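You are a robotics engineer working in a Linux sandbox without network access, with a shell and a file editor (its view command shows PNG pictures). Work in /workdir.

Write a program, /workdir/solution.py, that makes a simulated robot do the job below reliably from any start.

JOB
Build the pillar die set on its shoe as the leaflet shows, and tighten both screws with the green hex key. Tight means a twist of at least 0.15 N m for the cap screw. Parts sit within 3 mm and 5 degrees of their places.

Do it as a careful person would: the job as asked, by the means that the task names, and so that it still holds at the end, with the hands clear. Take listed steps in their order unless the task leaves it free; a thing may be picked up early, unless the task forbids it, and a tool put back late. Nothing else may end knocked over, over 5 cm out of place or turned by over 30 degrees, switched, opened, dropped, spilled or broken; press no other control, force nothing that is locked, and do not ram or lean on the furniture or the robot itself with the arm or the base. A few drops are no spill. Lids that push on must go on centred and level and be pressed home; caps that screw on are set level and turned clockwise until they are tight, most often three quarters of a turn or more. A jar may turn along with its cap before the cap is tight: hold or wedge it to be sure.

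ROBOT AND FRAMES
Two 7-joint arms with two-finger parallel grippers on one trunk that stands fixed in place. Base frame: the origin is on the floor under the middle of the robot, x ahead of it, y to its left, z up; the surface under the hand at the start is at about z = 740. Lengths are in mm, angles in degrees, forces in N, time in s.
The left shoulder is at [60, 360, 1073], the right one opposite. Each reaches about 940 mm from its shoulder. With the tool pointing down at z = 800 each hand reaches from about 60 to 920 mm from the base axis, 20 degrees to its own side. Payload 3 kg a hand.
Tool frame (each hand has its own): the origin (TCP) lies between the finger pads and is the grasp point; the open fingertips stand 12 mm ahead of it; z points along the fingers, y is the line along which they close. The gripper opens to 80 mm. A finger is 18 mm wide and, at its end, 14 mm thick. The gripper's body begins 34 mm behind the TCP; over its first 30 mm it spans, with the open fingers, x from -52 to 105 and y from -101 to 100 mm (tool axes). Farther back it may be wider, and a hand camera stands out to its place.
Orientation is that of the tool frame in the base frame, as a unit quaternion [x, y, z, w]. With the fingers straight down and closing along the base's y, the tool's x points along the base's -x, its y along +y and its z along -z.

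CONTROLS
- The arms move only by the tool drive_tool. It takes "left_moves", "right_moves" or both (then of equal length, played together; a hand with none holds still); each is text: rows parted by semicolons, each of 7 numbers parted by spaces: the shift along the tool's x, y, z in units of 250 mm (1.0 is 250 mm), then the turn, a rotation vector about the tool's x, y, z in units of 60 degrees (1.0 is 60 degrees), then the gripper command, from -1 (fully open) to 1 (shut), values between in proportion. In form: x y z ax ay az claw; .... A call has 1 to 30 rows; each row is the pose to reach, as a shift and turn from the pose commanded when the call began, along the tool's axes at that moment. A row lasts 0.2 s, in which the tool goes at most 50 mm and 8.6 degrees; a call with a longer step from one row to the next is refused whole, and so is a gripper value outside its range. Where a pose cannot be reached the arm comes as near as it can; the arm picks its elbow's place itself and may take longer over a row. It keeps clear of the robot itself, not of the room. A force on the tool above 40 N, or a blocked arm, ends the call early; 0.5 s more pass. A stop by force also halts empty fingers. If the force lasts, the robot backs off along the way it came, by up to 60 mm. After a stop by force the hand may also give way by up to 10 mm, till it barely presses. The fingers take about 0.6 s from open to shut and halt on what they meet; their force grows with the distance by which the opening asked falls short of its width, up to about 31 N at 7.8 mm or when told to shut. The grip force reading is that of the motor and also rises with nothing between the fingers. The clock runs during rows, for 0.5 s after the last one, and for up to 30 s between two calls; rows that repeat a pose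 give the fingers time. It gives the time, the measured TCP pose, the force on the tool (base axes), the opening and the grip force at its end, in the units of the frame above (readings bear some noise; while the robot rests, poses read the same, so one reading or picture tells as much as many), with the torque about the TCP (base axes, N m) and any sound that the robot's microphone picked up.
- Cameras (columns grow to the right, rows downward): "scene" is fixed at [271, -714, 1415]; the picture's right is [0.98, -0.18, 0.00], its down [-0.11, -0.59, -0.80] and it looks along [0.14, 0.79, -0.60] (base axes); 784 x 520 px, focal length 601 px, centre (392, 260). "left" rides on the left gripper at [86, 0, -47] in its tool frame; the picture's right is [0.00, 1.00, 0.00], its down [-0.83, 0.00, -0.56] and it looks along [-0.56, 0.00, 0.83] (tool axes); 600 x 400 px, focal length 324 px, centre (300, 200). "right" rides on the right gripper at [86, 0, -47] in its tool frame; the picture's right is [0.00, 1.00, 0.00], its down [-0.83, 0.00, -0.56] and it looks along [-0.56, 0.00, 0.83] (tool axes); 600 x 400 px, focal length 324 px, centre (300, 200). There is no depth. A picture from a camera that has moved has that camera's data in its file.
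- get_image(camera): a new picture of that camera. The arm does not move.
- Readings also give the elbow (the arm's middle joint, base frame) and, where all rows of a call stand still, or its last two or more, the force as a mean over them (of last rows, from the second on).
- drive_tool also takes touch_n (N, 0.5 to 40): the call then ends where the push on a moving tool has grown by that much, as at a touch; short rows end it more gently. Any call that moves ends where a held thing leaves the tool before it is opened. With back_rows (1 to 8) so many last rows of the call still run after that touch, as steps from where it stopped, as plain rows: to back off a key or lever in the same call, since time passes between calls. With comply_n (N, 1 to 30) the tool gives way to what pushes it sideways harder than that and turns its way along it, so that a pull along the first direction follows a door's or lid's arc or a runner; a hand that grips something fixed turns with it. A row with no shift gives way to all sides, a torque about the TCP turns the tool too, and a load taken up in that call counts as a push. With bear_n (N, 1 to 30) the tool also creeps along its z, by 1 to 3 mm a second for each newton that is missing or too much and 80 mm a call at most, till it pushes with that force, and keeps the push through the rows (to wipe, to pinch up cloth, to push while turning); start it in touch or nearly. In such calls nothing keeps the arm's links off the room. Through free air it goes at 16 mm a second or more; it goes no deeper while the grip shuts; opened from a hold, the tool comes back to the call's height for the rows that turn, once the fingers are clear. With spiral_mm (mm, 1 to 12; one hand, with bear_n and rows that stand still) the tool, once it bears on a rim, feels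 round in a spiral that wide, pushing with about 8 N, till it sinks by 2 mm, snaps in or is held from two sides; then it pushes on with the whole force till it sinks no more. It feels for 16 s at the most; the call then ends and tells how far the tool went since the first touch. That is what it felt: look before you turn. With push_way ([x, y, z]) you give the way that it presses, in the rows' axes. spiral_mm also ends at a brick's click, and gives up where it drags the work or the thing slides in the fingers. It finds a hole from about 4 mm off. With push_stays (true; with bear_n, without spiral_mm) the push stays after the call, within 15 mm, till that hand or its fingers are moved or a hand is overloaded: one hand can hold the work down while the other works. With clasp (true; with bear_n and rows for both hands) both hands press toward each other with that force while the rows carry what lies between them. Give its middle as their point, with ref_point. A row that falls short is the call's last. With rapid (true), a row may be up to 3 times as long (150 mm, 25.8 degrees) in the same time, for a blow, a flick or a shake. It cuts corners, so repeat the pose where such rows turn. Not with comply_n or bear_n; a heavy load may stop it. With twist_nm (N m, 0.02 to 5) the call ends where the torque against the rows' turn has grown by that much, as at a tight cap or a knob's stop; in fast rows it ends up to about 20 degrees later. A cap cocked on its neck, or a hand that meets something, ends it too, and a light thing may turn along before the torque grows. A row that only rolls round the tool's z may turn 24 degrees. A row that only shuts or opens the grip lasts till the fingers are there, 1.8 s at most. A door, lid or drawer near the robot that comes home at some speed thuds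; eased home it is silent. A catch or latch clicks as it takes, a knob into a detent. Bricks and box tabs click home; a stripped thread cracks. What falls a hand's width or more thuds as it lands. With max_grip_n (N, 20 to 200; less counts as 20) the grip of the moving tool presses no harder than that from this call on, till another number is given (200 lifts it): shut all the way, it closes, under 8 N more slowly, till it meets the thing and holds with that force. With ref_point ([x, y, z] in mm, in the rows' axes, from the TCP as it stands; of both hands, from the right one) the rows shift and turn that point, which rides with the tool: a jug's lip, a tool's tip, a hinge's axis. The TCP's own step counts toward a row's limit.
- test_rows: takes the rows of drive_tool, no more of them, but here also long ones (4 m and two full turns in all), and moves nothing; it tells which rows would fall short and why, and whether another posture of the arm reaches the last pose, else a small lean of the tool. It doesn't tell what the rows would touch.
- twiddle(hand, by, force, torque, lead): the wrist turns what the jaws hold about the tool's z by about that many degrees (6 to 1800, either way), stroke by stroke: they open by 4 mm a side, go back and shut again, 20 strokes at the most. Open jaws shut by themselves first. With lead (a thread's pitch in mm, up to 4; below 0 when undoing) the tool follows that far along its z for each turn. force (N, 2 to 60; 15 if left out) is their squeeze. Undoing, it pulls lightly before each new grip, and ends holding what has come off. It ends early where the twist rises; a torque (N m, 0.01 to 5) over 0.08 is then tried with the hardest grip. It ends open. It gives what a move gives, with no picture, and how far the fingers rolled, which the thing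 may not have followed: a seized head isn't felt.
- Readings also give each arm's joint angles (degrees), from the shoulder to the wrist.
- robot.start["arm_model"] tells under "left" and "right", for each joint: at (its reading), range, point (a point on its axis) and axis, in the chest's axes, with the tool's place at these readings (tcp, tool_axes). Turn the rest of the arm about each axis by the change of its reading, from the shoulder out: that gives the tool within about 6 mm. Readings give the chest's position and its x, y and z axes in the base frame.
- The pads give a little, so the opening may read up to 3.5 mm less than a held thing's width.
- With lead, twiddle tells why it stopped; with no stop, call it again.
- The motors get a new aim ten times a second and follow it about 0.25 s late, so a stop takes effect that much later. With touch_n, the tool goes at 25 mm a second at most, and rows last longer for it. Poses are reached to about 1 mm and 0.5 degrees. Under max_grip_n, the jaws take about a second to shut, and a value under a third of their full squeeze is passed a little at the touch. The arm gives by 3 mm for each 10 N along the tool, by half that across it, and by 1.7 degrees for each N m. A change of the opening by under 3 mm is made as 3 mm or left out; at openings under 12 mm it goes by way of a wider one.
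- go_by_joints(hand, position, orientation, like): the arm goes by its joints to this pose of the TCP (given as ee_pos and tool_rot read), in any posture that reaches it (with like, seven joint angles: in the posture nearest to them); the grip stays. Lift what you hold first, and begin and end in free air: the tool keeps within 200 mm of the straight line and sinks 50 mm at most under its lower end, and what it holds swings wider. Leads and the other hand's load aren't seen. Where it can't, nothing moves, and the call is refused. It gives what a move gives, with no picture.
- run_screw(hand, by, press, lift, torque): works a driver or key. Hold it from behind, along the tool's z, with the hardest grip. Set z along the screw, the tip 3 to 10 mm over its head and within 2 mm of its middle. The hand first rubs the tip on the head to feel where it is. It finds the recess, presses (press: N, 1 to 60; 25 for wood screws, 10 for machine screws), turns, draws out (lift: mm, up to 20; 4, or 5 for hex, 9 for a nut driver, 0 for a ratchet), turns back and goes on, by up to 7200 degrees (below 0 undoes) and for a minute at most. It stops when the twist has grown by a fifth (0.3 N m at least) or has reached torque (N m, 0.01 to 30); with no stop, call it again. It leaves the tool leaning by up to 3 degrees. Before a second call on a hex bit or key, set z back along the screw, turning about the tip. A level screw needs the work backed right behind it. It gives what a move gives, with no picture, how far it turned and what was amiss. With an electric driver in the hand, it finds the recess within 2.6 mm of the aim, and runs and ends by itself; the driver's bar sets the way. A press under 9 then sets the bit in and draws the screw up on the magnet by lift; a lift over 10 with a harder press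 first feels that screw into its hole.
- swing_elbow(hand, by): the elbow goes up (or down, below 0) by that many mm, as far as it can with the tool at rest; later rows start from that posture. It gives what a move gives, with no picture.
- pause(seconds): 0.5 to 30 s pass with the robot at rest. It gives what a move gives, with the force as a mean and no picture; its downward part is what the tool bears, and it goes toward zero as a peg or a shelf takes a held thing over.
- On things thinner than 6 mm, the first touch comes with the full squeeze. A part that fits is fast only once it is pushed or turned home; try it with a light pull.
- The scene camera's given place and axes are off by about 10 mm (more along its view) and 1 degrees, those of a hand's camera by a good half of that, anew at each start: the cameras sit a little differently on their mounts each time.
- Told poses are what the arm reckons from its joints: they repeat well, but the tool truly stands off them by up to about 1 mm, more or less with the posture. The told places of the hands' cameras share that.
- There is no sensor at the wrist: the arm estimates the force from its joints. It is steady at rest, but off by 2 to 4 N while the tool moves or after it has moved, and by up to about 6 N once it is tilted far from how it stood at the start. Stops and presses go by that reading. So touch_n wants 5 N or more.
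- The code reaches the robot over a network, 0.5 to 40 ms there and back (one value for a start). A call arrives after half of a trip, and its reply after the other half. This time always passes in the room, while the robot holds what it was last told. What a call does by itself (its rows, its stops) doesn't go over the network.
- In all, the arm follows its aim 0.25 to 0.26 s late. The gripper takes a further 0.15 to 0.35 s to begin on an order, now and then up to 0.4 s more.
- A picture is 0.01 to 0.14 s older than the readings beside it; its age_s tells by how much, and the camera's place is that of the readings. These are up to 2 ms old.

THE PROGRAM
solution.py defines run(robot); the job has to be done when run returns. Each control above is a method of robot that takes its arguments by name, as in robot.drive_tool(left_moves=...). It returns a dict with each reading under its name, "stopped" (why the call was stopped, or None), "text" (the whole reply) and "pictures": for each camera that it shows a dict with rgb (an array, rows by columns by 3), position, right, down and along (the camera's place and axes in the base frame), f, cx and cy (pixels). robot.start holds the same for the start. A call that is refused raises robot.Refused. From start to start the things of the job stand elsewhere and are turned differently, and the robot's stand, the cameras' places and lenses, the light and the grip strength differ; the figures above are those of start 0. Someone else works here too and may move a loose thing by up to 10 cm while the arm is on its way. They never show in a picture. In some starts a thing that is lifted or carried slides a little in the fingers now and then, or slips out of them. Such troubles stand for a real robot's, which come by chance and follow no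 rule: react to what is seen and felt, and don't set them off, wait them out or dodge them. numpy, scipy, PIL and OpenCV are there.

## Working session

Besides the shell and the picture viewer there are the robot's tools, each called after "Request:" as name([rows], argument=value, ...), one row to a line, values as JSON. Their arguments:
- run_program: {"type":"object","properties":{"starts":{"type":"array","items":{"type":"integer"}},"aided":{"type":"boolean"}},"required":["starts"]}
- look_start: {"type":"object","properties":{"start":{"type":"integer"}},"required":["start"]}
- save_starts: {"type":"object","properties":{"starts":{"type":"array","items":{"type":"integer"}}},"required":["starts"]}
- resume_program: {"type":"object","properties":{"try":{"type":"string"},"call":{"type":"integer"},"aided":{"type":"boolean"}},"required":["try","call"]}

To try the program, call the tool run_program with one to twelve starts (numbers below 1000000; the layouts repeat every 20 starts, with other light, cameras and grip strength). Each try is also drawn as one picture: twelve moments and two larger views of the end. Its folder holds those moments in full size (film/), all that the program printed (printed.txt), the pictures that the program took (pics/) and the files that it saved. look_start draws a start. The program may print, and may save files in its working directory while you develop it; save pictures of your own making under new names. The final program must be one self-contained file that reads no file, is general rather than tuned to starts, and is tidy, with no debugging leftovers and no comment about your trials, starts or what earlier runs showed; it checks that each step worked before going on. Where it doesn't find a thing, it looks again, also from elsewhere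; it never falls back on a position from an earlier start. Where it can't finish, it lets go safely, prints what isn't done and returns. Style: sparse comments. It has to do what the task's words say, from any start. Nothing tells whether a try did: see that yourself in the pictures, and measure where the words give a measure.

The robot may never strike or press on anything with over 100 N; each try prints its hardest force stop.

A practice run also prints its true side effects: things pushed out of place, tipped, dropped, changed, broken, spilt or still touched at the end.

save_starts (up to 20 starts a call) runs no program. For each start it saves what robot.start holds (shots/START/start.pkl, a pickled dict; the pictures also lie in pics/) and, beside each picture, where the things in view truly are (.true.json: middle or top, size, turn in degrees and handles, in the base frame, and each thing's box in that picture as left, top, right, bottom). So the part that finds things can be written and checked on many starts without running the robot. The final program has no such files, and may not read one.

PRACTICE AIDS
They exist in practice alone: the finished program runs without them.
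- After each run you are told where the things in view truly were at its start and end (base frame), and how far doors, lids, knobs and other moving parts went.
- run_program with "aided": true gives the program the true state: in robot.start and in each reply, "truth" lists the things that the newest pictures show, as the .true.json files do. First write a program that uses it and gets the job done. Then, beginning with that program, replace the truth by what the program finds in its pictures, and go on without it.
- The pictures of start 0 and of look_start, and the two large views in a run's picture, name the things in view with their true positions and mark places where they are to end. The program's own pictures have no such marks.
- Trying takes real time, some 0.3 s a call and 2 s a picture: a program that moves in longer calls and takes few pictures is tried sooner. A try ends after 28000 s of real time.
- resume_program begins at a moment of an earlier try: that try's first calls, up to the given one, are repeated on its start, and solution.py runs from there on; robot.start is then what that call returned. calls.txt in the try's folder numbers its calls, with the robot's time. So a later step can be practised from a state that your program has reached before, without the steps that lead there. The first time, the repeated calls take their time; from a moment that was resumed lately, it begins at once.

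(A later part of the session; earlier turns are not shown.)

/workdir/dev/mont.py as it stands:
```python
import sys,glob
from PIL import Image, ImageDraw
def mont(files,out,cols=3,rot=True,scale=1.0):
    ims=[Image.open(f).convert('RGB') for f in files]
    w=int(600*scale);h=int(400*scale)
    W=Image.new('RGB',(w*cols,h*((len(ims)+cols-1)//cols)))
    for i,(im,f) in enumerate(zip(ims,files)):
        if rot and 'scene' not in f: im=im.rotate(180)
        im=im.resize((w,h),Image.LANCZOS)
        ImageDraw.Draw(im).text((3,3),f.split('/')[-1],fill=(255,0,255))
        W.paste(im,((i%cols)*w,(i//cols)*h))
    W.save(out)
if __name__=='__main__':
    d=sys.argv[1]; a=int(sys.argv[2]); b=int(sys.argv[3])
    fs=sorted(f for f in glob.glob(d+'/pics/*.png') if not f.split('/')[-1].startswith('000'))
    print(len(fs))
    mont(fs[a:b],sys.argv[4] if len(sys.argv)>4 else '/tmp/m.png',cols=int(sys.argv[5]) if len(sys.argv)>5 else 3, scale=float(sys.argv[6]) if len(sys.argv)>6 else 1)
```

View /tmp/m.png

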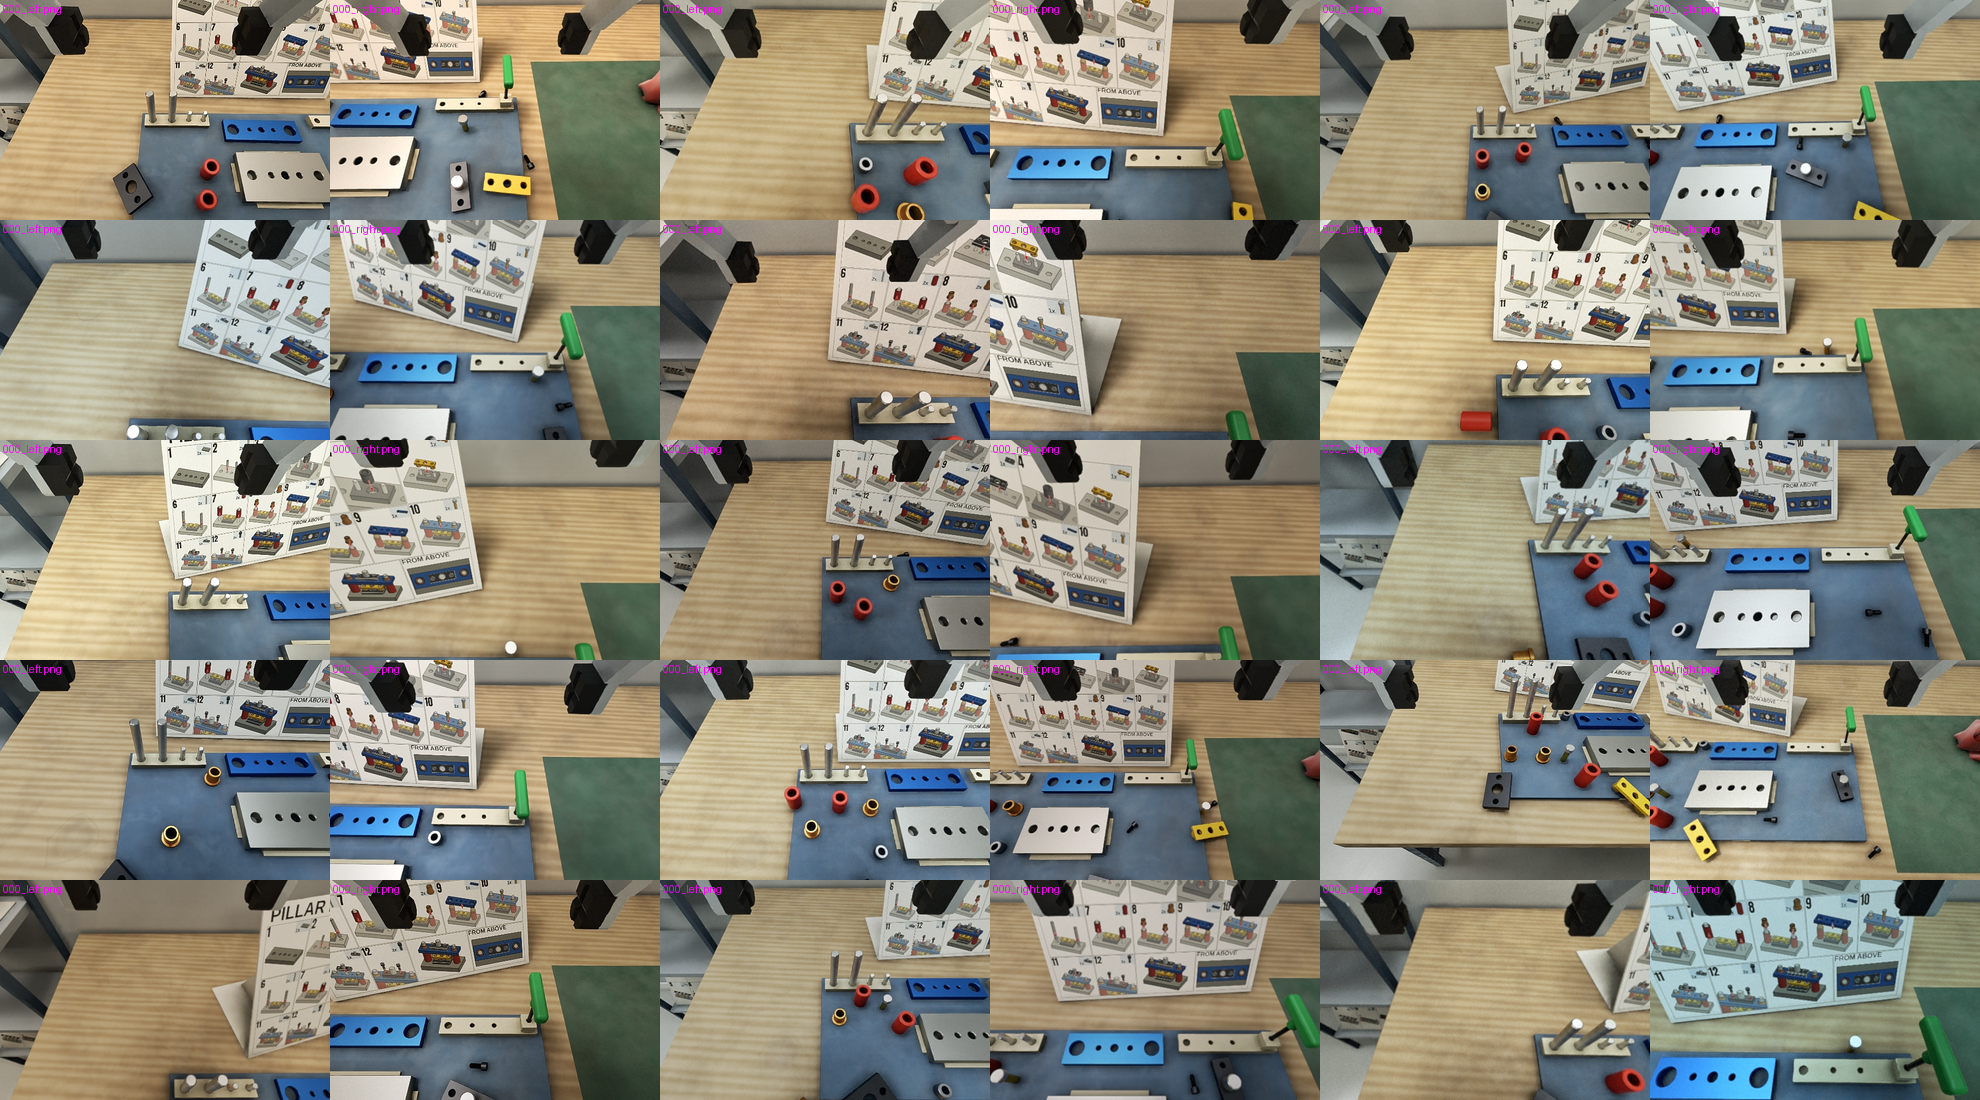

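```bash
cd /workdir; cat > dev/mini.py <<'E'
import numpy as np, time, pickle
from scipy.spatial.transform import Rotation as Rot
DOWN = Rot.from_quat([0, 1, 0, 0])
def E(seq, a): return Rot.from_euler(seq, a, degrees=True)
class Mini:
    def __init__(s, robot):
        s.robot = robot; s.r = robot.start; s.shots = []
        s.cmd = {h: s.pose(h) for h in ('left', 'right')}; s.g = {'left': -1, 'right': -1}
    def pose(s, h):
        return np.array(s.r[h+'_ee_pos']), Rot.from_quat(s.r[h+'_tool_rot'])
    def move(s, h, p, R, g=None, hold=1, step=45, quiet=False, **kw):
        if g is not None: s.g[h] = g
        p = np.array(p, float); p0, R0 = s.cmd[h]
        d = R0.inv().apply(p-p0); w = (R0.inv()*R).as_rotvec(degrees=True)
        n = int(max(1, np.ceil(np.linalg.norm(d)/step), np.ceil(np.linalg.norm(w)/8)))
        rows = ['%f %f %f %f %f %f %f' % (*(d*k/n/250), *(w*k/n/60), s.g[h]) for k in list(range(1, n+1))+[n]*hold]
        t = time.time()
        r = s.r = s.robot.drive_tool(**{h+'_moves': ';'.join(rows)}, **kw)
        pm, Rm = s.pose(h)
        s.cmd[h] = (p, R) if not r['stopped'] and np.linalg.norm(pm-p) < 5 else (pm, Rm)
        if not quiet:
            print(h, round(time.time()-t, 1), r['t'], 'at', pm, 'err', np.round(pm-p, 1), np.round((Rm*R.inv()).as_rotvec(degrees=True), 2), 'F', r[h+'_force'], 'T', r[h+'_wrist_torque'], 'w', r[h+'_width'], 'q', r[h+'_joint angles'], r['stopped'] or '')
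        return r
    def shot(s, h):
        r = s.robot.get_image(camera=h)
        s.shots.append((h, r['pictures'][h], {k: v for k, v in s.r.items() if k != 'pictures'}, r.get('truth')))
    def look(s, h, tgt, dist, pitch=0, yaw=0, roll=0):
        R = E('z', yaw)*E('y', pitch)*E('x', roll)*DOWN
        c = np.array(tgt)-dist*R.apply([-0.56, 0, 0.83])
        s.move(h, c-R.apply([86, 0, -47]), R); s.shot(h)
    def save(s): pickle.dump(s.shots, open('shots.pkl', 'wb'))
E
cat dev/mini.py > solution.py; cat >> solution.py <<'E'

def run(robot):
    m = Mini(robot)
    # pictures of the right gripper
    m.move('right', [500, -110, 1000], DOWN)
    m.look('left', [500, -110, 1040], 330, -50, -90)
    for yaw in (-60, 30, 90):
        m.move('right', [500, -110, 1000], E('z', yaw)*DOWN); m.shot('left')
    m.move('right', [500, -110, 1000], E('z', 90)*DOWN, g=0.8, hold=4); m.shot('left'); m.shot('right')
    m.move('right', [500, -110, 1000], DOWN, g=0.8, hold=4); m.shot('left')
    m.move('left', [480, 300, 1050], DOWN)
    P = np.array([520, -480, 880.])
    m.move('right', P, DOWN, g=-1)
    r = robot.pause(seconds=1); print(r['right_ee_pos'])
    r = robot.pause(seconds=1); print(r['right_ee_pos'])
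    for d in ([1, 0, 0], [2, 0, 0], [2, .5, 0], [2, 1, 0], [0, 0, 0]):
        m.move('right', P+d, DOWN, hold=0)
    def probe(R, z0, name):
        m.move('right', P, R, quiet=True)
        m.move('right', [P[0], P[1], z0], R)
        print('PROBE', name)
        r = m.move('right', [P[0], P[1], 735], R, touch_n=6, hold=0, step=20)
        if name in ('down', 'mx 60'): print(r['text'][:600])
        m.move('right', P, R, quiet=True)
    probe(DOWN, 775, 'down')
    for a in (30, 45, 60, 75, 88):
        probe(E('z', -90)*DOWN*E('y', a), 800, 'mx %d' % a)
    for a in (15, 25, 35, 50):
        probe(E('z', -90)*DOWN*E('y', -a), 815, 'cam %d' % a)
    for a in (20, 35, -35):
        probe(DOWN*E('x', a), 800, 'side %d' % a)
    m.save()
E
```

```text
(no output)
```

Request:
run_program(starts=[0])

```text
start 0: the program ran to its end; ended at 115 s after 75 calls; force stops 2, the hardest at 40 N; side effects: none; picture: runs/004_start0/film.png
truly, at the start (base frame, mm): guide pillar middle [607.0, 272.0, 809.0], turned -90.0 degrees; dowel middle [607.0, 187.0, 775.0], turned -90.0 degrees; urethane spring middle [551.0, 255.0, 777.0], turned -169.0 degrees; guide bush middle [407.0, 268.0, 767.0], turned -123.0 degrees; guide pillar middle [607.0, 227.0, 809.0], turned -90.0 degrees; dowel middle [607.0, 153.0, 775.0], turned -90.0 degrees; urethane spring middle [487.0, 209.0, 777.0], turned 63.0 degrees; guide bush middle [565.0, 139.0, 767.0], turned -100.0 degrees; die plate middle [372.0, -14.0, 757.0], turned -104.0 degrees; die button middle [387.0, 90.0, 762.0], turned 75.0 degrees; stripper bridge middle [518.0, -290.0, 757.0], turned 58.0 degrees; blue top plate middle [597.0, 10.0, 759.0], turned -90.0 degrees; headed punch middle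 [387.0, -133.0, 774.0], turned -57.0 degrees; shank plate middle [432.0, -221.0, 771.0], turned -1.0 degrees; cap screw middle [616.0, 121.0, 757.0], turned -75.0 degrees; cap screw middle [627.0, -105.0, 757.0], turned -142.0 degrees
truly, at the end (base frame, mm): guide bush middle [407.0, 268.0, 767.0], turned -123.0 degrees; dowel middle [607.0, 153.0, 775.0], turned -90.0 degrees; guide bush middle [565.0, 139.0, 767.0], turned -100.0 degrees; die plate middle [372.0, -14.0, 757.0], turned -104.0 degrees; die button middle [387.0, 90.0, 762.0], turned 75.0 degrees; stripper bridge middle [518.0, -290.0, 757.0], turned 58.0 degrees; blue top plate middle [597.0, 10.0, 759.0], turned -90.0 degrees; headed punch middle [387.0, -133.0, 774.0], turned -57.0 degrees; shank plate middle [432.0, -221.0, 771.0], turned -1.0 degrees; cap screw middle [616.0, 121.0, 757.0], turned -75.0 degrees; cap screw middle [627.0, -105.0, 757.0], turned -142.0 degrees; green hex key middle [607.0, -252.0, 818.0], turned 0.0 degrees; cloth middle [625.0, -670.0, 760.0], its own corners [[536.0, -755.0, 750.0], [536.0, -649.0, 748.0], [705.0, -664.0, 741.0], [638.0, -773.0, 746.0]], 23% lying open; die shoe middle [480.0, 10.0, 763.0], turned -90.0 degrees; pillar set board middle [505.0, 10.0, 763.0], turned -90.0 degrees; pillar die set leaflet middle [801.0, 115.0, 873.0], turned -89.0 degrees
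8.4, 143.2, -11.0, 17.2, 104.3] 
PROBE cam 35
right 4.8 88.2 at [ 520.2 -480.   755.3] err [ 0.2  0.  20.3] [ 0.03 -0.1  -0.05] F [0.8, 1.6, 3.4] T [-0.06, 0.17, 0.05] w 80.0 q [50.8, 48.0, -49.5, 140.1, 0.6, 11.3, 100.0] stopped in row 4 (right hand): the force on the tool changed by as much as was asked; the commanded pose now lies on the row's line, as far along as the tool got
right 1.6 91.7 at [ 519.9 -480.2  814.2] err [-0.1 -0.2 -0.8] [-0.09  0.14  0.11] F [1.4, 0.2, 1.2] T [-0.19, 0.17, 0.23] w 80.0 q [70.9, 58.1, -63.2, 141.6, 4.9, 21.3, 101.1] 
PROBE cam 50
right 3.0 94.0 at [ 519.9 -480.4  781.6] err [-0.1 -0.4 46.6] [0.09 0.18 0.19] F [1.3, 1.1, 0.7] T [-0.16, 0.19, 0.02] w 80.0 q [68.6, 62.8, -58.6, 139.5, 11.5, 19.3, 99.0] stopped in row 3 (right hand): the force on the tool changed by as much as was asked; the commanded pose now lies on the row's line, as far along as the tool got
right 1.5 99.5 at [ 519.5 -479.5  800.4] err [-0.5  0.5  0.4] [-0.04 -0.17 -0.32] F [1.3, -0.4, 0.9] T [-0.02, 0.16, -0.02] w 80.0 q [35.8, 27.7, -43.2, 143.3, -5.8, 14.4, 2.2] 
PROBE side 20
right 3.7 101.5 at [ 519.9 -479.2  770. ] err [-0.1  0.8 35. ] [ 0.08 -0.17 -0.32] F [0.1, 1.1, 3.6] T [0.1, 0.1, 0.14] w 80.0 q [31.1, 32.4, -37.8, 141.8, -3.7, 10.8, 1.9] stopped in row 3 (right hand): the force on the tool changed by as much as was asked; the commanded pose now lies on the row's line, as far along as the tool got
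right 2.1 105.1 at [ 519.7 -480.9  800.2] err [-0.3 -0.9  0.2] [-0.28  0.03  0.11] F [0.4, -0.2, 1.4] T [-0.1, 0.07, 0.1] w 80.0 q [49.7, 36.4, -53.7, 141.9, -23.5, 17.1, 24.3] 
PROBE side 35
right 3.5 106.7 at [ 519.6 -480.8  781.5] err [-0.4 -0.8 46.5] [-0.17  0.03  0.11] F [1.8, 1.1, 2.7] T [-0.13, 0.11, 0.11] w 79.8 q [47.4, 39.3, -50.9, 141.0, -22.5, 14.9, 25.0] stopped in row 2 (right hand): the force on the tool changed by as much as was asked; the commanded pose now lies on the row's line, as far along as the tool got
right 1.8 111.6 at [ 520.4 -479.9  799.9] err [ 0.4  0.1 -0.1] [ 0.02  0.03 -0.11] F [0.3, 0.5, 0.2] T [0.04, -0.2, 0.06] w 80.0 q [6.4, 29.5, -29.9, 127.3, 56.7, 59.8, -66.4] 
PROBE side -35
right 3.3 113.2 at [ 520.8 -480.2  781. ] err [ 0.8 -0.2 46. ] [-0.2   0.07 -0.22] F [-0.3, 0.2, 1.6] T [-0.12, -0.2, 0.16] w 80.0 q [5.4, 32.2, -28.5, 126.3, 58.5, 58.8, -68.0] stopped in row 2 (right hand): the force on the tool changed by as much as was asked; the commanded pose now lies on the row's line, as far along as the tool got
```

```bash
cd /workdir; cut -c1-250 runs/004_start0/printed.txt | sed 's/stopped in row/SR/; s/the force on the tool changed.*//' | head -60; python3 dev/mont.py runs/004_start0 0 9 /tmp/m.png
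```

```text
right 1.4 1.3 at [ 499.9 -110.3 1000.2] err [-0.1 -0.3  0.2] [0. 0. 0.] F [1.2, 0.6, 1.1] T [-0.15, 0.09, 0.12] w 80.0 q [20.5, -2.1, 9.1, 132.2, 0.4, 49.9, 29.3] 
left 2.4 4.7 at [ 499.5  127.2 1110. ] err [-0.5 -0.1 -0.2] [ 0.02 -0.18 -0.19] F [1.1, -0.4, -2.7] T [-0.35, 0.01, -0.01] w 80.0 q [49.1, -17.9, -31.7, 138.2, 50.8, 52.2, -103.6] 
right 2.3 7.0 at [ 499.9 -110.4 1000.2] err [-0.1 -0.4  0.2] [-0.26  0.02 -0.1 ] F [-0.1, 0.3, 2.2] T [-0.01, 0.03, -0.04] w 80.0 q [19.2, -2.0, 10.4, 132.2, 0.2, 49.9, 89.6] 
right 3.1 10.1 at [ 499.9 -110.3 1000. ] err [-0.1 -0.3  0. ] [0.08 0.14 0.02] F [1.4, 0.7, 1.3] T [-0.17, 0.02, 0.03] w 80.0 q [20.4, -2.0, 9.2, 132.2, 0.6, 49.9, -0.8] 
right 2.1 12.4 at [ 500.1 -110.3 1000.1] err [ 0.1 -0.3  0.1] [-0.08  0.24  0.16] F [0.6, -0.2, 0.4] T [-0.02, 0.07, 0.07] w 80.0 q [21.1, -1.9, 8.4, 131.9, 0.4, 50.2, -61.0] 
right 1.6 14.7 at [ 500.1 -110.3 1000.1] err [ 0.1 -0.3  0.1] [-0.08  0.24  0.16] F [0.6, -0.2, 0.4] T [-0.01, 0.08, 0.07] w 7.4 q [21.1, -1.9, 8.4, 132.0, 0.4, 50.2, -60.9] 
right 2.9 18.5 at [ 499.7 -110.6 1000. ] err [-0.3 -0.6  0. ] [ 0.11 -0.23  0.  ] F [-0.1, -0.5, 1.2] T [-0.02, -0.07, 0.02] w 7.4 q [19.2, -2.2, 10.4, 132.5, 0.5, 49.5, 29.2] 
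left 2.8 21.8 at [ 479.6  299.9 1050. ] err [-0.4 -0.1  0. ] [-0.11 -0.34  0.11] F [0.0, -2.1, -0.3] T [0.21, -0.09, 0.03] w 80.0 q [7.4, -20.2, 0.7, 143.5, 0.3, 56.4, 8.0] 
right 2.5 24.5 at [ 519.8 -480.9  879.8] err [-0.2 -0.9 -0.2] [-0.11  0.   -0.11] F [0.2, 0.6, 0.8] T [-0.1, 0.04, -0.08] w 80.0 q [-3.0, 7.4, -11.4, 142.3, 2.6, 30.4, -16.4] 
[519.8, -480.6, 880.0]
[519.8, -480.6, 880.0]
right 0.6 28.2 at [ 521.  -479.6  879.6] err [ 0.   0.4 -0.4] [-0.23  0.   -0.11] F [0.0, 0.4, 1.0] T [-0.07, 0.06, 0.03] w 80.0 q [-2.9, 7.5, -11.3, 142.1, 2.6, 30.5, -16.2] 
right 0.6 28.9 at [ 522.2 -479.9  879.9] err [ 0.2  0.1 -0.1] [-0.11  0.   -0.11] F [0.0, 0.5, 1.1] T [-0.08, -0.04, -0.01] w 80.0 q [-2.9, 7.6, -11.3, 142.0, 2.7, 30.5, -16.3] 
right 0.6 29.6 at [ 522.2 -480.   879.9] err [ 0.2 -0.5 -0.1] [-0.23  0.   -0.11] F [0.0, 0.4, 1.1] T [-0.08, -0.04, -0.03] w 80.0 q [-2.9, 7.6, -11.3, 142.0, 2.7, 30.5, -16.3] 
right 1.1 30.3 at [ 522.4 -478.7  880. ] err [0.4 0.3 0. ] [-0.23  0.   -0.11] F [0.3, -0.1, 0.7] T [-0.1, 0.01, 0.07] w 80.0 q [-2.9, 7.6, -11.2, 142.0, 2.6, 30.5, -16.1] 
right 0.5 31.0 at [ 520.4 -480.1  879.8] err [ 0.4 -0.1 -0.2] [-0.23  0.   -0.11] F [1.1, 0.7, 1.1] T [-0.08, 0.12, -0.07] w 80.0 q [-3.0, 7.4, -11.3, 142.3, 2.6, 30.4, -16.3] 
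right 1.6 33.2 at [ 519.7 -480.6  775.3] err [-0.3 -0.6  0.3] [-0.11  0.   -0.11] F [0.7, 0.8, 0.4] T [-0.2, 0.12, 0.04] w 80.0 q [-4.3, 24.1, -8.3, 140.2, 11.7, 16.2, -23.0] 
PROBE down
right 1.9 35.0 at [ 519.6 -479.9  752.3] err [-0.4  0.1 17.3] [-0.11  0.   -0.11] F [1.2, 0.5, 0.8] T [-0.09, 0.11, 0.11] w 80.0 q [-5.7, 27.9, -6.6, 139.0, 12.9, 13.5, -24.0] SR 2 (right hand): the force on the tool passed its limit at 4
t: 35.0
left_ee_pos: [480.0, 300.0, 1050.1]
left_tool_rot: [-0.001, 1.0, 0.0, -0.001]
left_force: [0.7, -1.2, -0.6]
left_wrist_torque: [0.09, 0.0, -0.07]
left_width: 80.0
left_grasp_force: 0.1
left_joint angles: [7.4, -19.9, 0.7, 143.1, 0.3, 57.0, 8.0]
left_elbow: [30.0, 363.2, 1398.2]
right_ee_pos: [519.6, -479.9, 752.3]
right_tool_rot: [0.001, 1.0, -0.001, 0.0]
right_force: [1.2, 0.5, 0.8]
right_wrist_torque: [-0.09, 0.11, 0.11]
right_width: 80.0
right_grasp_force: 0.1
right_joint angles: [-5.7, 27.9, -6.6, 139.0, 12.9, 13.5, -24.0]
right_elbow: [277.9, -390.9, 1314.0]
right joints allow a t
right 1.3 40.6 at [ 520.3 -480.7  799.8] err [ 0.3 -0.7 -0.2] [0.08 0.08 0.02] F [1.7, 1.3, 0.1] T [-0.08, 0.03, 0.11] w 80.0 q [-7.2, 24.9, -14.1, 130.1, 47.6, 48.9, 30.0] 
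PROBE mx 30
right 3.6 43.4 at [ 520.3 -480.4  755. ] err [ 0.3 -0.4 20. ] [0.08 0.08 0.02] F [1.0, 0.5, 0.3] T [0.11, -0.07, 0.23] w 80.0 q [-8.6, 31.6, -11.9, 127.7, 51.7, 45.9, 25.8] SR 4 (right hand): 
right 2.2 46.9 at [ 519.4 -479.9  799.9] err [-0.6  0.1 -0.1] [-0.18 -0.02  0.26] F [0.5, -0.1, 0.5] T [0.07, -0.15, 0.3] w 80.0 q [-13.1, 29.9, -13.8, 124.1, 52.4, 64.7, 23.5] 
PROBE mx 45
right 3.4 49.6 at [ 520.  -480.3  754.9] err [ 0.  -0.3 19.9] [-0.18  0.04  0.11] F [1.1, 0.2, 1.3] T [0.03, -0.19, 0.27] w 80.0 q [-14.2, 36.5, -12.2, 121.3, 55.0, 62.4, 20.3] SR 4 (right hand): 
right 1.5 53.1 at [ 519.8 -479.4  799.8] err [-0.2  0.6 -0.2] [-0.02  0.11 -0.03] F [0.2, 0.3, -0.1] T [0.1, -0.23, 0.39] w 80.0 q [-19.6, 36.8, -12.2, 116.9, 55.3, 80.5, 20.1] 
PROBE mx 60
right 3.1 55.6 at [ 520.2 -479.1  762.1] err [ 0.2  0.9 27.1] [-0.2   0.07  0.04] F [1.0, 0.1, -0.1] T [0.07, -0.26, 0.41] w 80.0 q [-20.2, 42.1, -11.2, 114.5, 56.6, 78.6, 17.9] SR 3 (right hand): 
t: 55.6
left_ee_pos: [479.8, 300.0, 1050.0]
left_tool_rot: [-0.001, 1.0, 0.0, -0.001]
left_force: [0.8, -0.4, -0.1]
left_wrist_torque: [-0.03, 0.1, -0.06]
left_width: 80.0
left_grasp_force: 0.0
left_joint angles: [7.4, -19.9, 0.7, 143.1, 0.3, 57.0, 8.0]
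left_elbow: [30.0, 363.2, 1398.2]
right_ee_pos: [520.2, -479.1, 762.1]
right_tool_rot: [0.613, 0.613, 0.352, -0.353]
right_force: [1.0, 0.1, -0.1]
right_wrist_torque: [0.07, -0.26, 0.41]
right_width: 80.0
7
```

View /tmp/m.png

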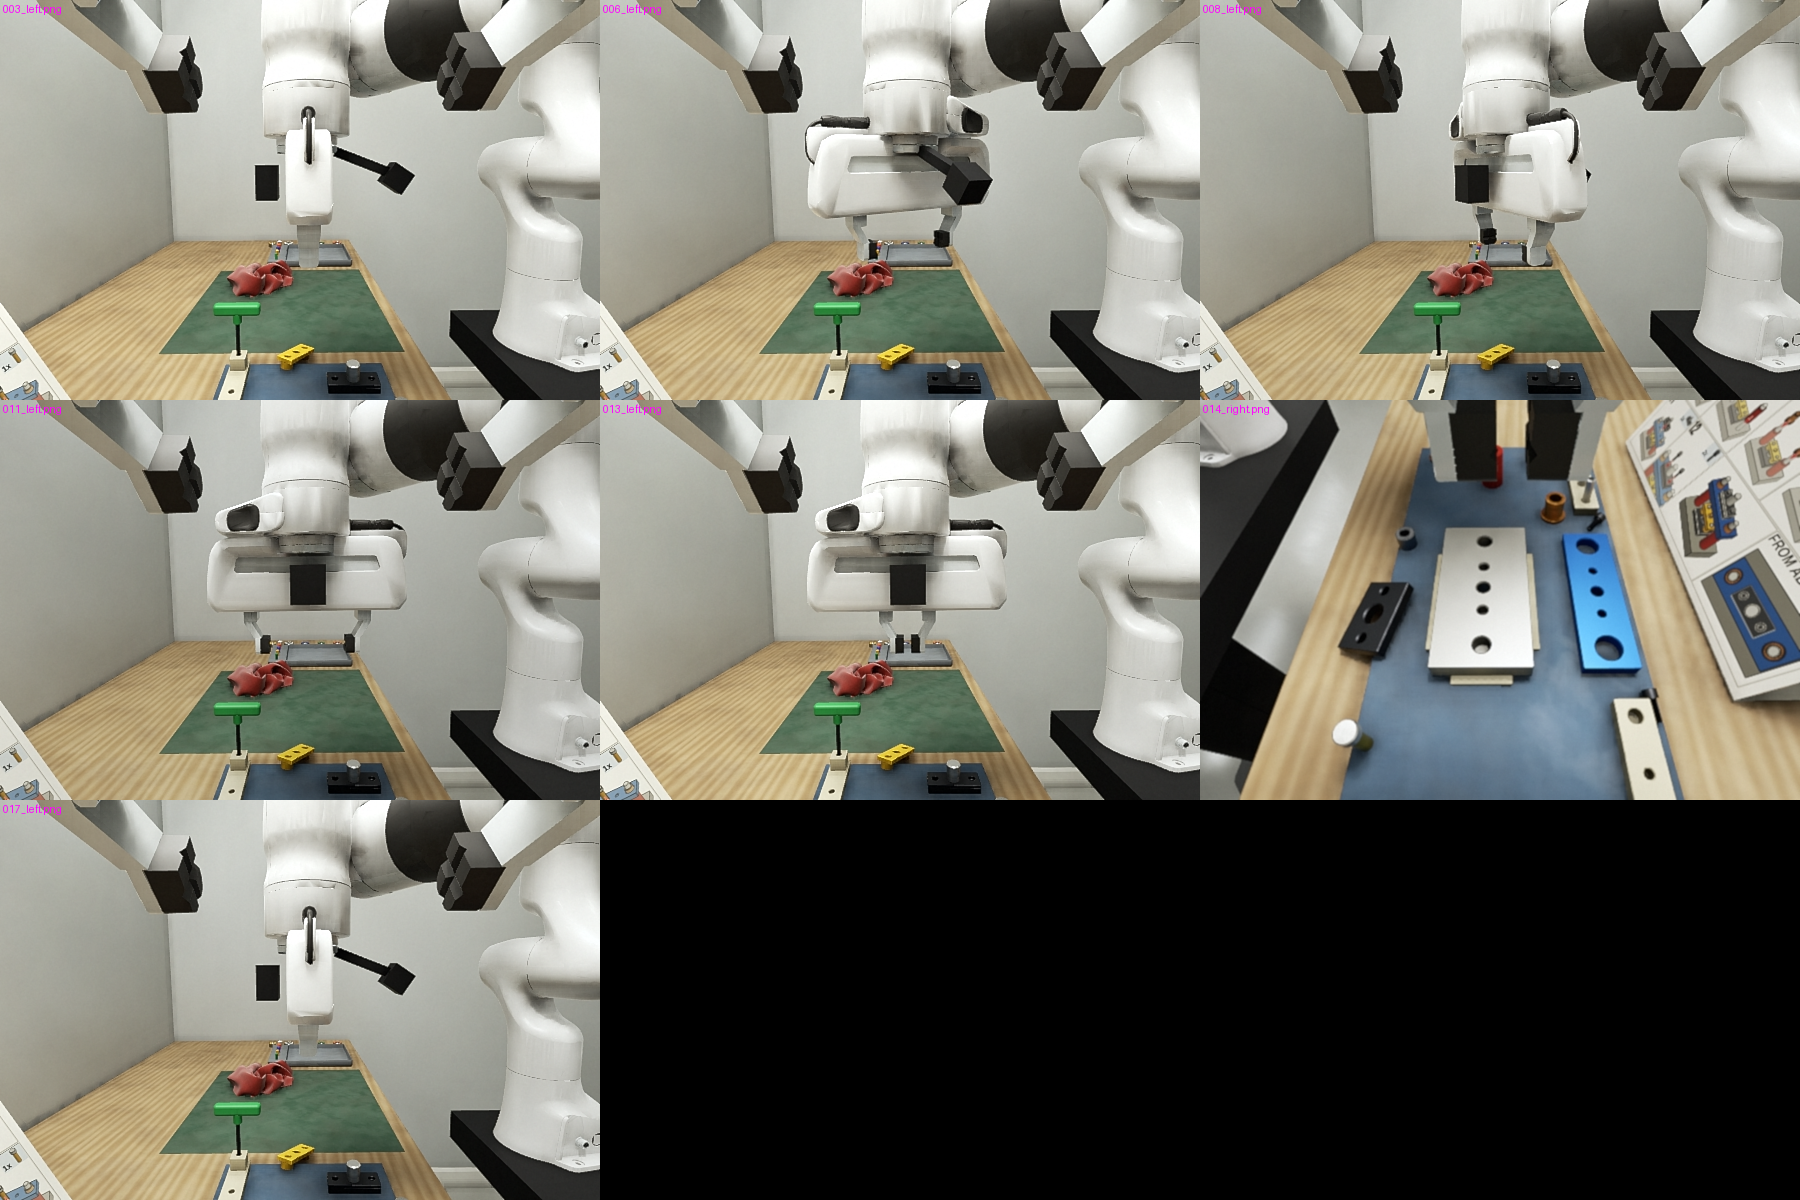

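```bash
cd /workdir; grep -A1 PROBE runs/004_start0/printed.txt | cut -c1-330 | sed 's/err .* F /F /; s/the force on the tool changed.*//' | grep -v '^--'; cat > /tmp/g.py <<'E'
import pickle,numpy as np,cv2
from scipy.spatial.transform import Rotation as Rot
sh=pickle.load(open('runs/004_start0/shots.pkl','rb'))
outs=[]
for i,ax in ((0,0),(3,1),(4,1)):
    h,pic,r,_=sh[i]
    R=Rot.from_quat(r['right_tool_rot']).as_matrix();p=np.array(r['right_ee_pos'])
    C=np.array([pic['right'],pic['down'],pic['along']]);c=np.array(pic['position'])-10*C[2]
    s=4
    u,v=np.meshgrid(np.arange(-115*s,115*s)/s,np.arange(-200*s,25*s)/s)
    P=np.zeros(u.shape+(3,));P[...,ax]=u;P[...,2]=v
    Q=(P@R.T+p-c)@C.T
    mx=(Q[...,0]/Q[...,2]*pic['f']+299.5).astype('f4');my=(Q[...,1]/Q[...,2]*pic['f']+199.5).astype('f4')
    im=cv2.remap(pic['rgb'],mx,my,cv2.INTER_CUBIC)
    for k in range(-100,101,20):
        cv2.line(im,((k+115)*s,0),((k+115)*s,2000),(0,200,255),1);cv2.putText(im,str(k),((k+115)*s+2,12),0,0.45,(255,0,255))
    for k in range(-200,21,20):
        cv2.line(im,(0,(k+200)*s),(2000,(k+200)*s),(0,200,255),1);cv2.putText(im,str(k),(2,(k+200)*s-2),0,0.45,(255,0,255))
    outs.append(im)
cv2.imwrite('/tmp/m.png',np.hstack(outs[:2])[...,::-1])
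E
python3 /tmp/g.py
```

```text
PROBE down
right 1.9 35.0 at [ 519.6 -479.9  752.3] F [1.2, 0.5, 0.8] T [-0.09, 0.11, 0.11] w 80.0 q [-5.7, 27.9, -6.6, 139.0, 12.9, 13.5, -24.0] stopped in row 2 (right hand): the force on the tool passed its limit at 40 N (the readings are from after the stop); the commanded pose is now the measur
PROBE mx 30
right 3.6 43.4 at [ 520.3 -480.4  755. ] F [1.0, 0.5, 0.3] T [0.11, -0.07, 0.23] w 80.0 q [-8.6, 31.6, -11.9, 127.7, 51.7, 45.9, 25.8] stopped in row 4 (right hand): 
PROBE mx 45
right 3.4 49.6 at [ 520.  -480.3  754.9] F [1.1, 0.2, 1.3] T [0.03, -0.19, 0.27] w 80.0 q [-14.2, 36.5, -12.2, 121.3, 55.0, 62.4, 20.3] stopped in row 4 (right hand): 
PROBE mx 60
right 3.1 55.6 at [ 520.2 -479.1  762.1] F [1.0, 0.1, -0.1] T [0.07, -0.26, 0.41] w 80.0 q [-20.2, 42.1, -11.2, 114.5, 56.6, 78.6, 17.9] stopped in row 3 (right hand): 
PROBE mx 75
right 3.1 60.9 at [ 519.8 -480.4  778.7] F [2.3, 0.0, 1.2] T [0.02, -0.34, 0.66] w 80.0 q [-26.5, 47.9, -9.0, 107.5, 57.4, 94.2, 17.3] stopped in row 2 (right hand): 
PROBE mx 88
right 4.3 65.7 at [ 520.  -480.4  790.7] F [1.8, 0.2, 0.6] T [0.13, -0.42, 0.66] w 80.0 q [-31.4, 53.9, -6.2, 101.3, 58.3, 106.0, 18.2] stopped in row 2 (right hand): 
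PROBE cam 15
right 4.5 74.6 at [ 519.8 -479.3  754.3] F [1.2, 0.5, 1.3] T [-0.06, 0.17, 0.11] w 80.0 q [9.4, 29.4, -21.7, 139.9, -22.7, 10.8, 102.9] stopped in row 4 (right hand): 
PROBE cam 25
right 4.6 81.3 at [ 519.9 -480.   755.1] F [0.1, 0.3, 2.3] T [-0.03, 0.12, 0.04] w 80.0 q [25.8, 33.7, -35.1, 139.1, -32.0, 12.2, 117.2] stopped in row 4 (right hand): the force on the tool passed its limit at 40 N (the readings are from after the stop); the commanded pose is now the meas
PROBE cam 35
right 4.8 88.2 at [ 520.2 -480.   755.3] F [0.8, 1.6, 3.4] T [-0.06, 0.17, 0.05] w 80.0 q [50.8, 48.0, -49.5, 140.1, 0.6, 11.3, 100.0] stopped in row 4 (right hand): 
PROBE cam 50
right 3.0 94.0 at [ 519.9 -480.4  781.6] F [1.3, 1.1, 0.7] T [-0.16, 0.19, 0.02] w 80.0 q [68.6, 62.8, -58.6, 139.5, 11.5, 19.3, 99.0] stopped in row 3 (right hand): 
PROBE side 20
right 3.7 101.5 at [ 519.9 -479.2  770. ] F [0.1, 1.1, 3.6] T [0.1, 0.1, 0.14] w 80.0 q [31.1, 32.4, -37.8, 141.8, -3.7, 10.8, 1.9] stopped in row 3 (right hand): 
PROBE side 35
right 3.5 106.7 at [ 519.6 -480.8  781.5] F [1.8, 1.1, 2.7] T [-0.13, 0.11, 0.11] w 79.8 q [47.4, 39.3, -50.9, 141.0, -22.5, 14.9, 25.0] stopped in row 2 (right hand): 
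PROBE side -35
right 3.3 113.2 at [ 520.8 -480.2  781. ] F [-0.3, 0.2, 1.6] T [-0.12, -0.2, 0.16] w 80.0 q [5.4, 32.2, -28.5, 126.3, 58.5, 58.8, -68.0] stopped in row 2 (right hand): 
```

View /tmp/m.png

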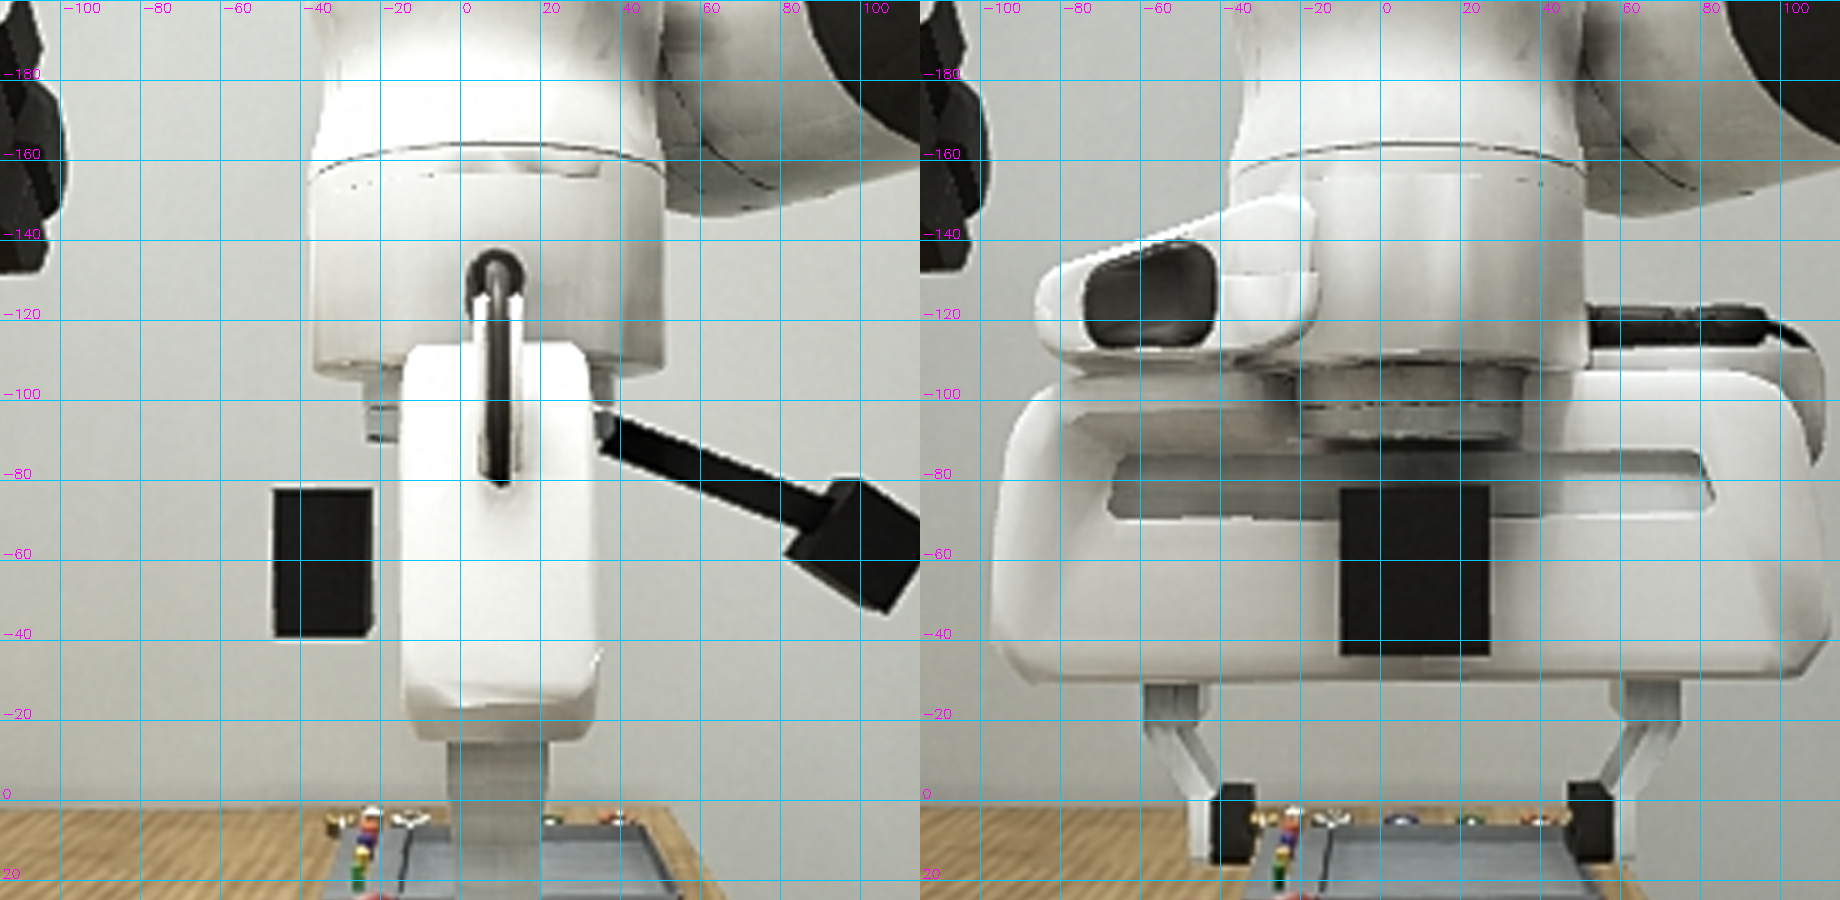

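```bash
cd /workdir; cat > /tmp/g.py <<'E'
import pickle,numpy as np,glob,json
sh=pickle.load(open('runs/003_start0/shots.pkl','rb'))
seen={}
for h,pic,r,tr in sh:
    for t in tr: seen[t['name']]=t
for f in glob.glob('shots/*/pics/*.true.json'):
    for t in json.load(open(f))['things']:
        if t['name'] not in seen: seen[t['name']]=t
for k,t in seen.items(): print(t)
E
python3 /tmp/g.py; ls runs/003_start0/pics | head -5
```

```text
{'name': 'guide pillar', 'centre': [607.0, 227.0, 809.0], 'size': [16.0, 16.0, 112.0], 'yaw': -90.0, 'tilt': 0, 'foot_top_z': [753.0, 865.0]}
{'name': 'dowel', 'centre': [607.0, 153.0, 775.0], 'size': [10.0, 10.0, 45.0], 'yaw': -90.0, 'tilt': 0, 'foot_top_z': [753.0, 798.0]}
{'name': 'urethane spring', 'centre': [487.0, 209.0, 777.0], 'size': [30.0, 30.0, 50.0], 'yaw': 63.0, 'tilt': 0, 'foot_top_z': [752.0, 802.0]}
{'name': 'guide bush', 'centre': [565.0, 139.0, 767.0], 'size': [31.0, 31.0, 30.0], 'yaw': -100.0, 'tilt': 0, 'foot_top_z': [752.0, 782.0]}
{'name': 'die plate', 'centre': [372.0, -14.0, 757.0], 'size': [78.0, 52.0, 12.0], 'yaw': -104.0, 'tilt': 20, 'foot_top_z': [740.0, 775.0]}
{'name': 'die button', 'centre': [387.0, 90.0, 762.0], 'size': [22.0, 22.0, 20.0], 'yaw': 75.0, 'tilt': 0, 'foot_top_z': [752.0, 772.0]}
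{'name': 'stripper bridge', 'centre': [518.0, -290.0, 757.0], 'size': [76.0, 28.0, 18.0], 'yaw': 58.0, 'tilt': 13, 'foot_top_z': [740.0, 774.0]}
{'name': 'blue top plate', 'centre': [597.0, 10.0, 759.0], 'size': [168.0, 52.0, 14.0], 'yaw': -90.0, 'tilt': 0, 'foot_top_z': [752.0, 766.0]}
{'name': 'headed punch', 'centre': [387.0, -133.0, 774.0], 'size': [18.0, 18.0, 45.0], 'yaw': -57.0, 'tilt': 0, 'foot_top_z': [752.0, 797.0]}
{'name': 'shank plate', 'centre': [432.0, -221.0, 771.0], 'size': [76.0, 30.0, 38.0], 'yaw': -1.0, 'tilt': 0, 'foot_top_z': [752.0, 790.0]}
{'name': 'cap screw', 'centre': [627.0, -105.0, 757.0], 'size': [13.0, 13.0, 28.0], 'yaw': -142.0, 'tilt': 81, 'foot_top_z': [747.0, 767.0]}
000_left.json
000_left.png
000_right.json
000_right.png
000_scene.json
```

Request:
look_start(start=9)

```text
t: 0.0
left_ee_pos: [477.0, 448.9, 1020.0]
left_tool_rot: [0.0, 1.0, 0.0, 0.0]
left_force: [0.0, 0.0, 0.0]
left_wrist_torque: [0.0, 0.0, 0.0]
left_width: 80.0
left_grasp_force: 0.1
left_joint angles: [-14.0, -17.2, 1.9, 145.3, 0.7, 51.9, -12.6]
left_elbow: [46.1, 354.0, 1398.9]
right_ee_pos: [484.0, -34.1, 1033.0]
right_tool_rot: [0.0, 1.0, 0.0, 0.0]
right_force: [0.0, 0.0, 0.0]
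right_wrist_torque: [0.0, 0.0, 0.0]
right_width: 80.0
right_grasp_force: 0.1
right_joint angles: [27.8, 0.1, 9.8, 124.3, 0.0, 55.6, 37.5]
right_elbow: [126.1, -308.9, 1389.1]
chest position: [0.1, -0.1, 1073.0]
chest axes: [[1.0, 0.0004, 0.0], [-0.0004, 1.0, 0.0], [0.0, 0.0, 1.0]]
pictures: runs/005_start9/pics/000_scene.png, runs/005_start9/pics/000_right.png, runs/005_start9/pics/000_left.png
```

View /workdir/runs/005_start9/pics/000_scene.png

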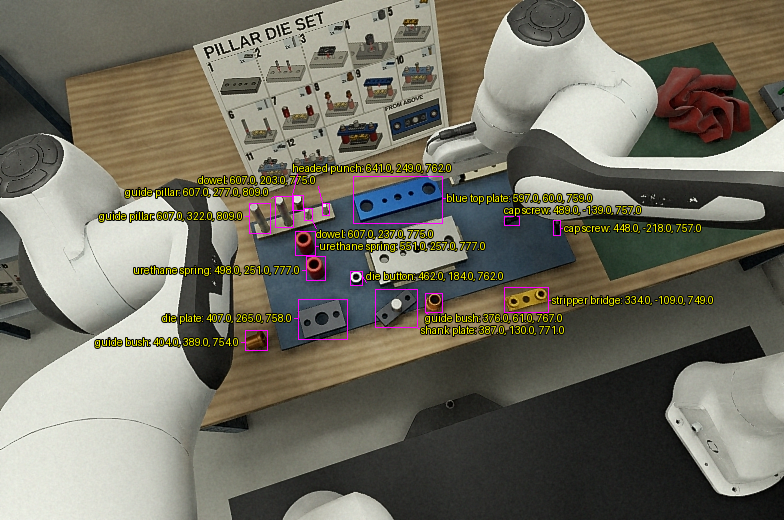

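```bash
cd /workdir; cat dev/mini.py > solution.py; cat >> solution.py <<'E'

def run(robot):
    m = Mini(robot)
    tr = robot.start['truth']
    p = max((t['centre'] for t in tr if t['name'] == 'guide pillar'), key=lambda c: c[1], default=None)
    if p is None:
        p = np.array(max((t['centre'] for t in tr if t['name'] == 'dowel'), key=lambda c: c[1]))+[0, 85, 0]
    o = np.array([p[0]-107, p[1]-262, 0.]); print('origin', o)
    parts = {}
    def note():
        for t in m.shots[-1][3]: parts[(t['name'], tuple(t['centre']))] = t
    def look(*a):
        m.look(*a); note()
    for h, sg in (('left', 1), ('right', -1)):
        other = 'right' if h == 'left' else 'left'
        m.move(other, [480, o[1]-sg*420, 1080], DOWN)
        look(h, [550, sg*60, 750], 480, 15)
        S = o+[-10, 0, 765]
        yaw0 = -sg*30
        look(h, S, 290, 0, yaw0-70)
        look(h, S, 290, 0, yaw0)
        look(h, S, 290, 0, yaw0+70)
        look(h, S, 280, 30, yaw0)
        look(h, o+[-10, sg*200, 750], 330, 25, 0)
        look(h, o+[-10, sg*200, 750], 330, 10, -sg*60)
        todo = [t for t in parts.values() if t['name'] not in ('guide pillar', 'dowel', 'blue top plate') and t['centre'][1]*sg > o[1]*sg and t['centre'][2] < 800]
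        for t in todo:
            c = np.array(t['centre'])
            look(h, c, 200, 10, -sg*30)
        m.move(h, [480, o[1]+sg*300, 1080], DOWN)
    m.save()
E
```

```text
(no output)
```

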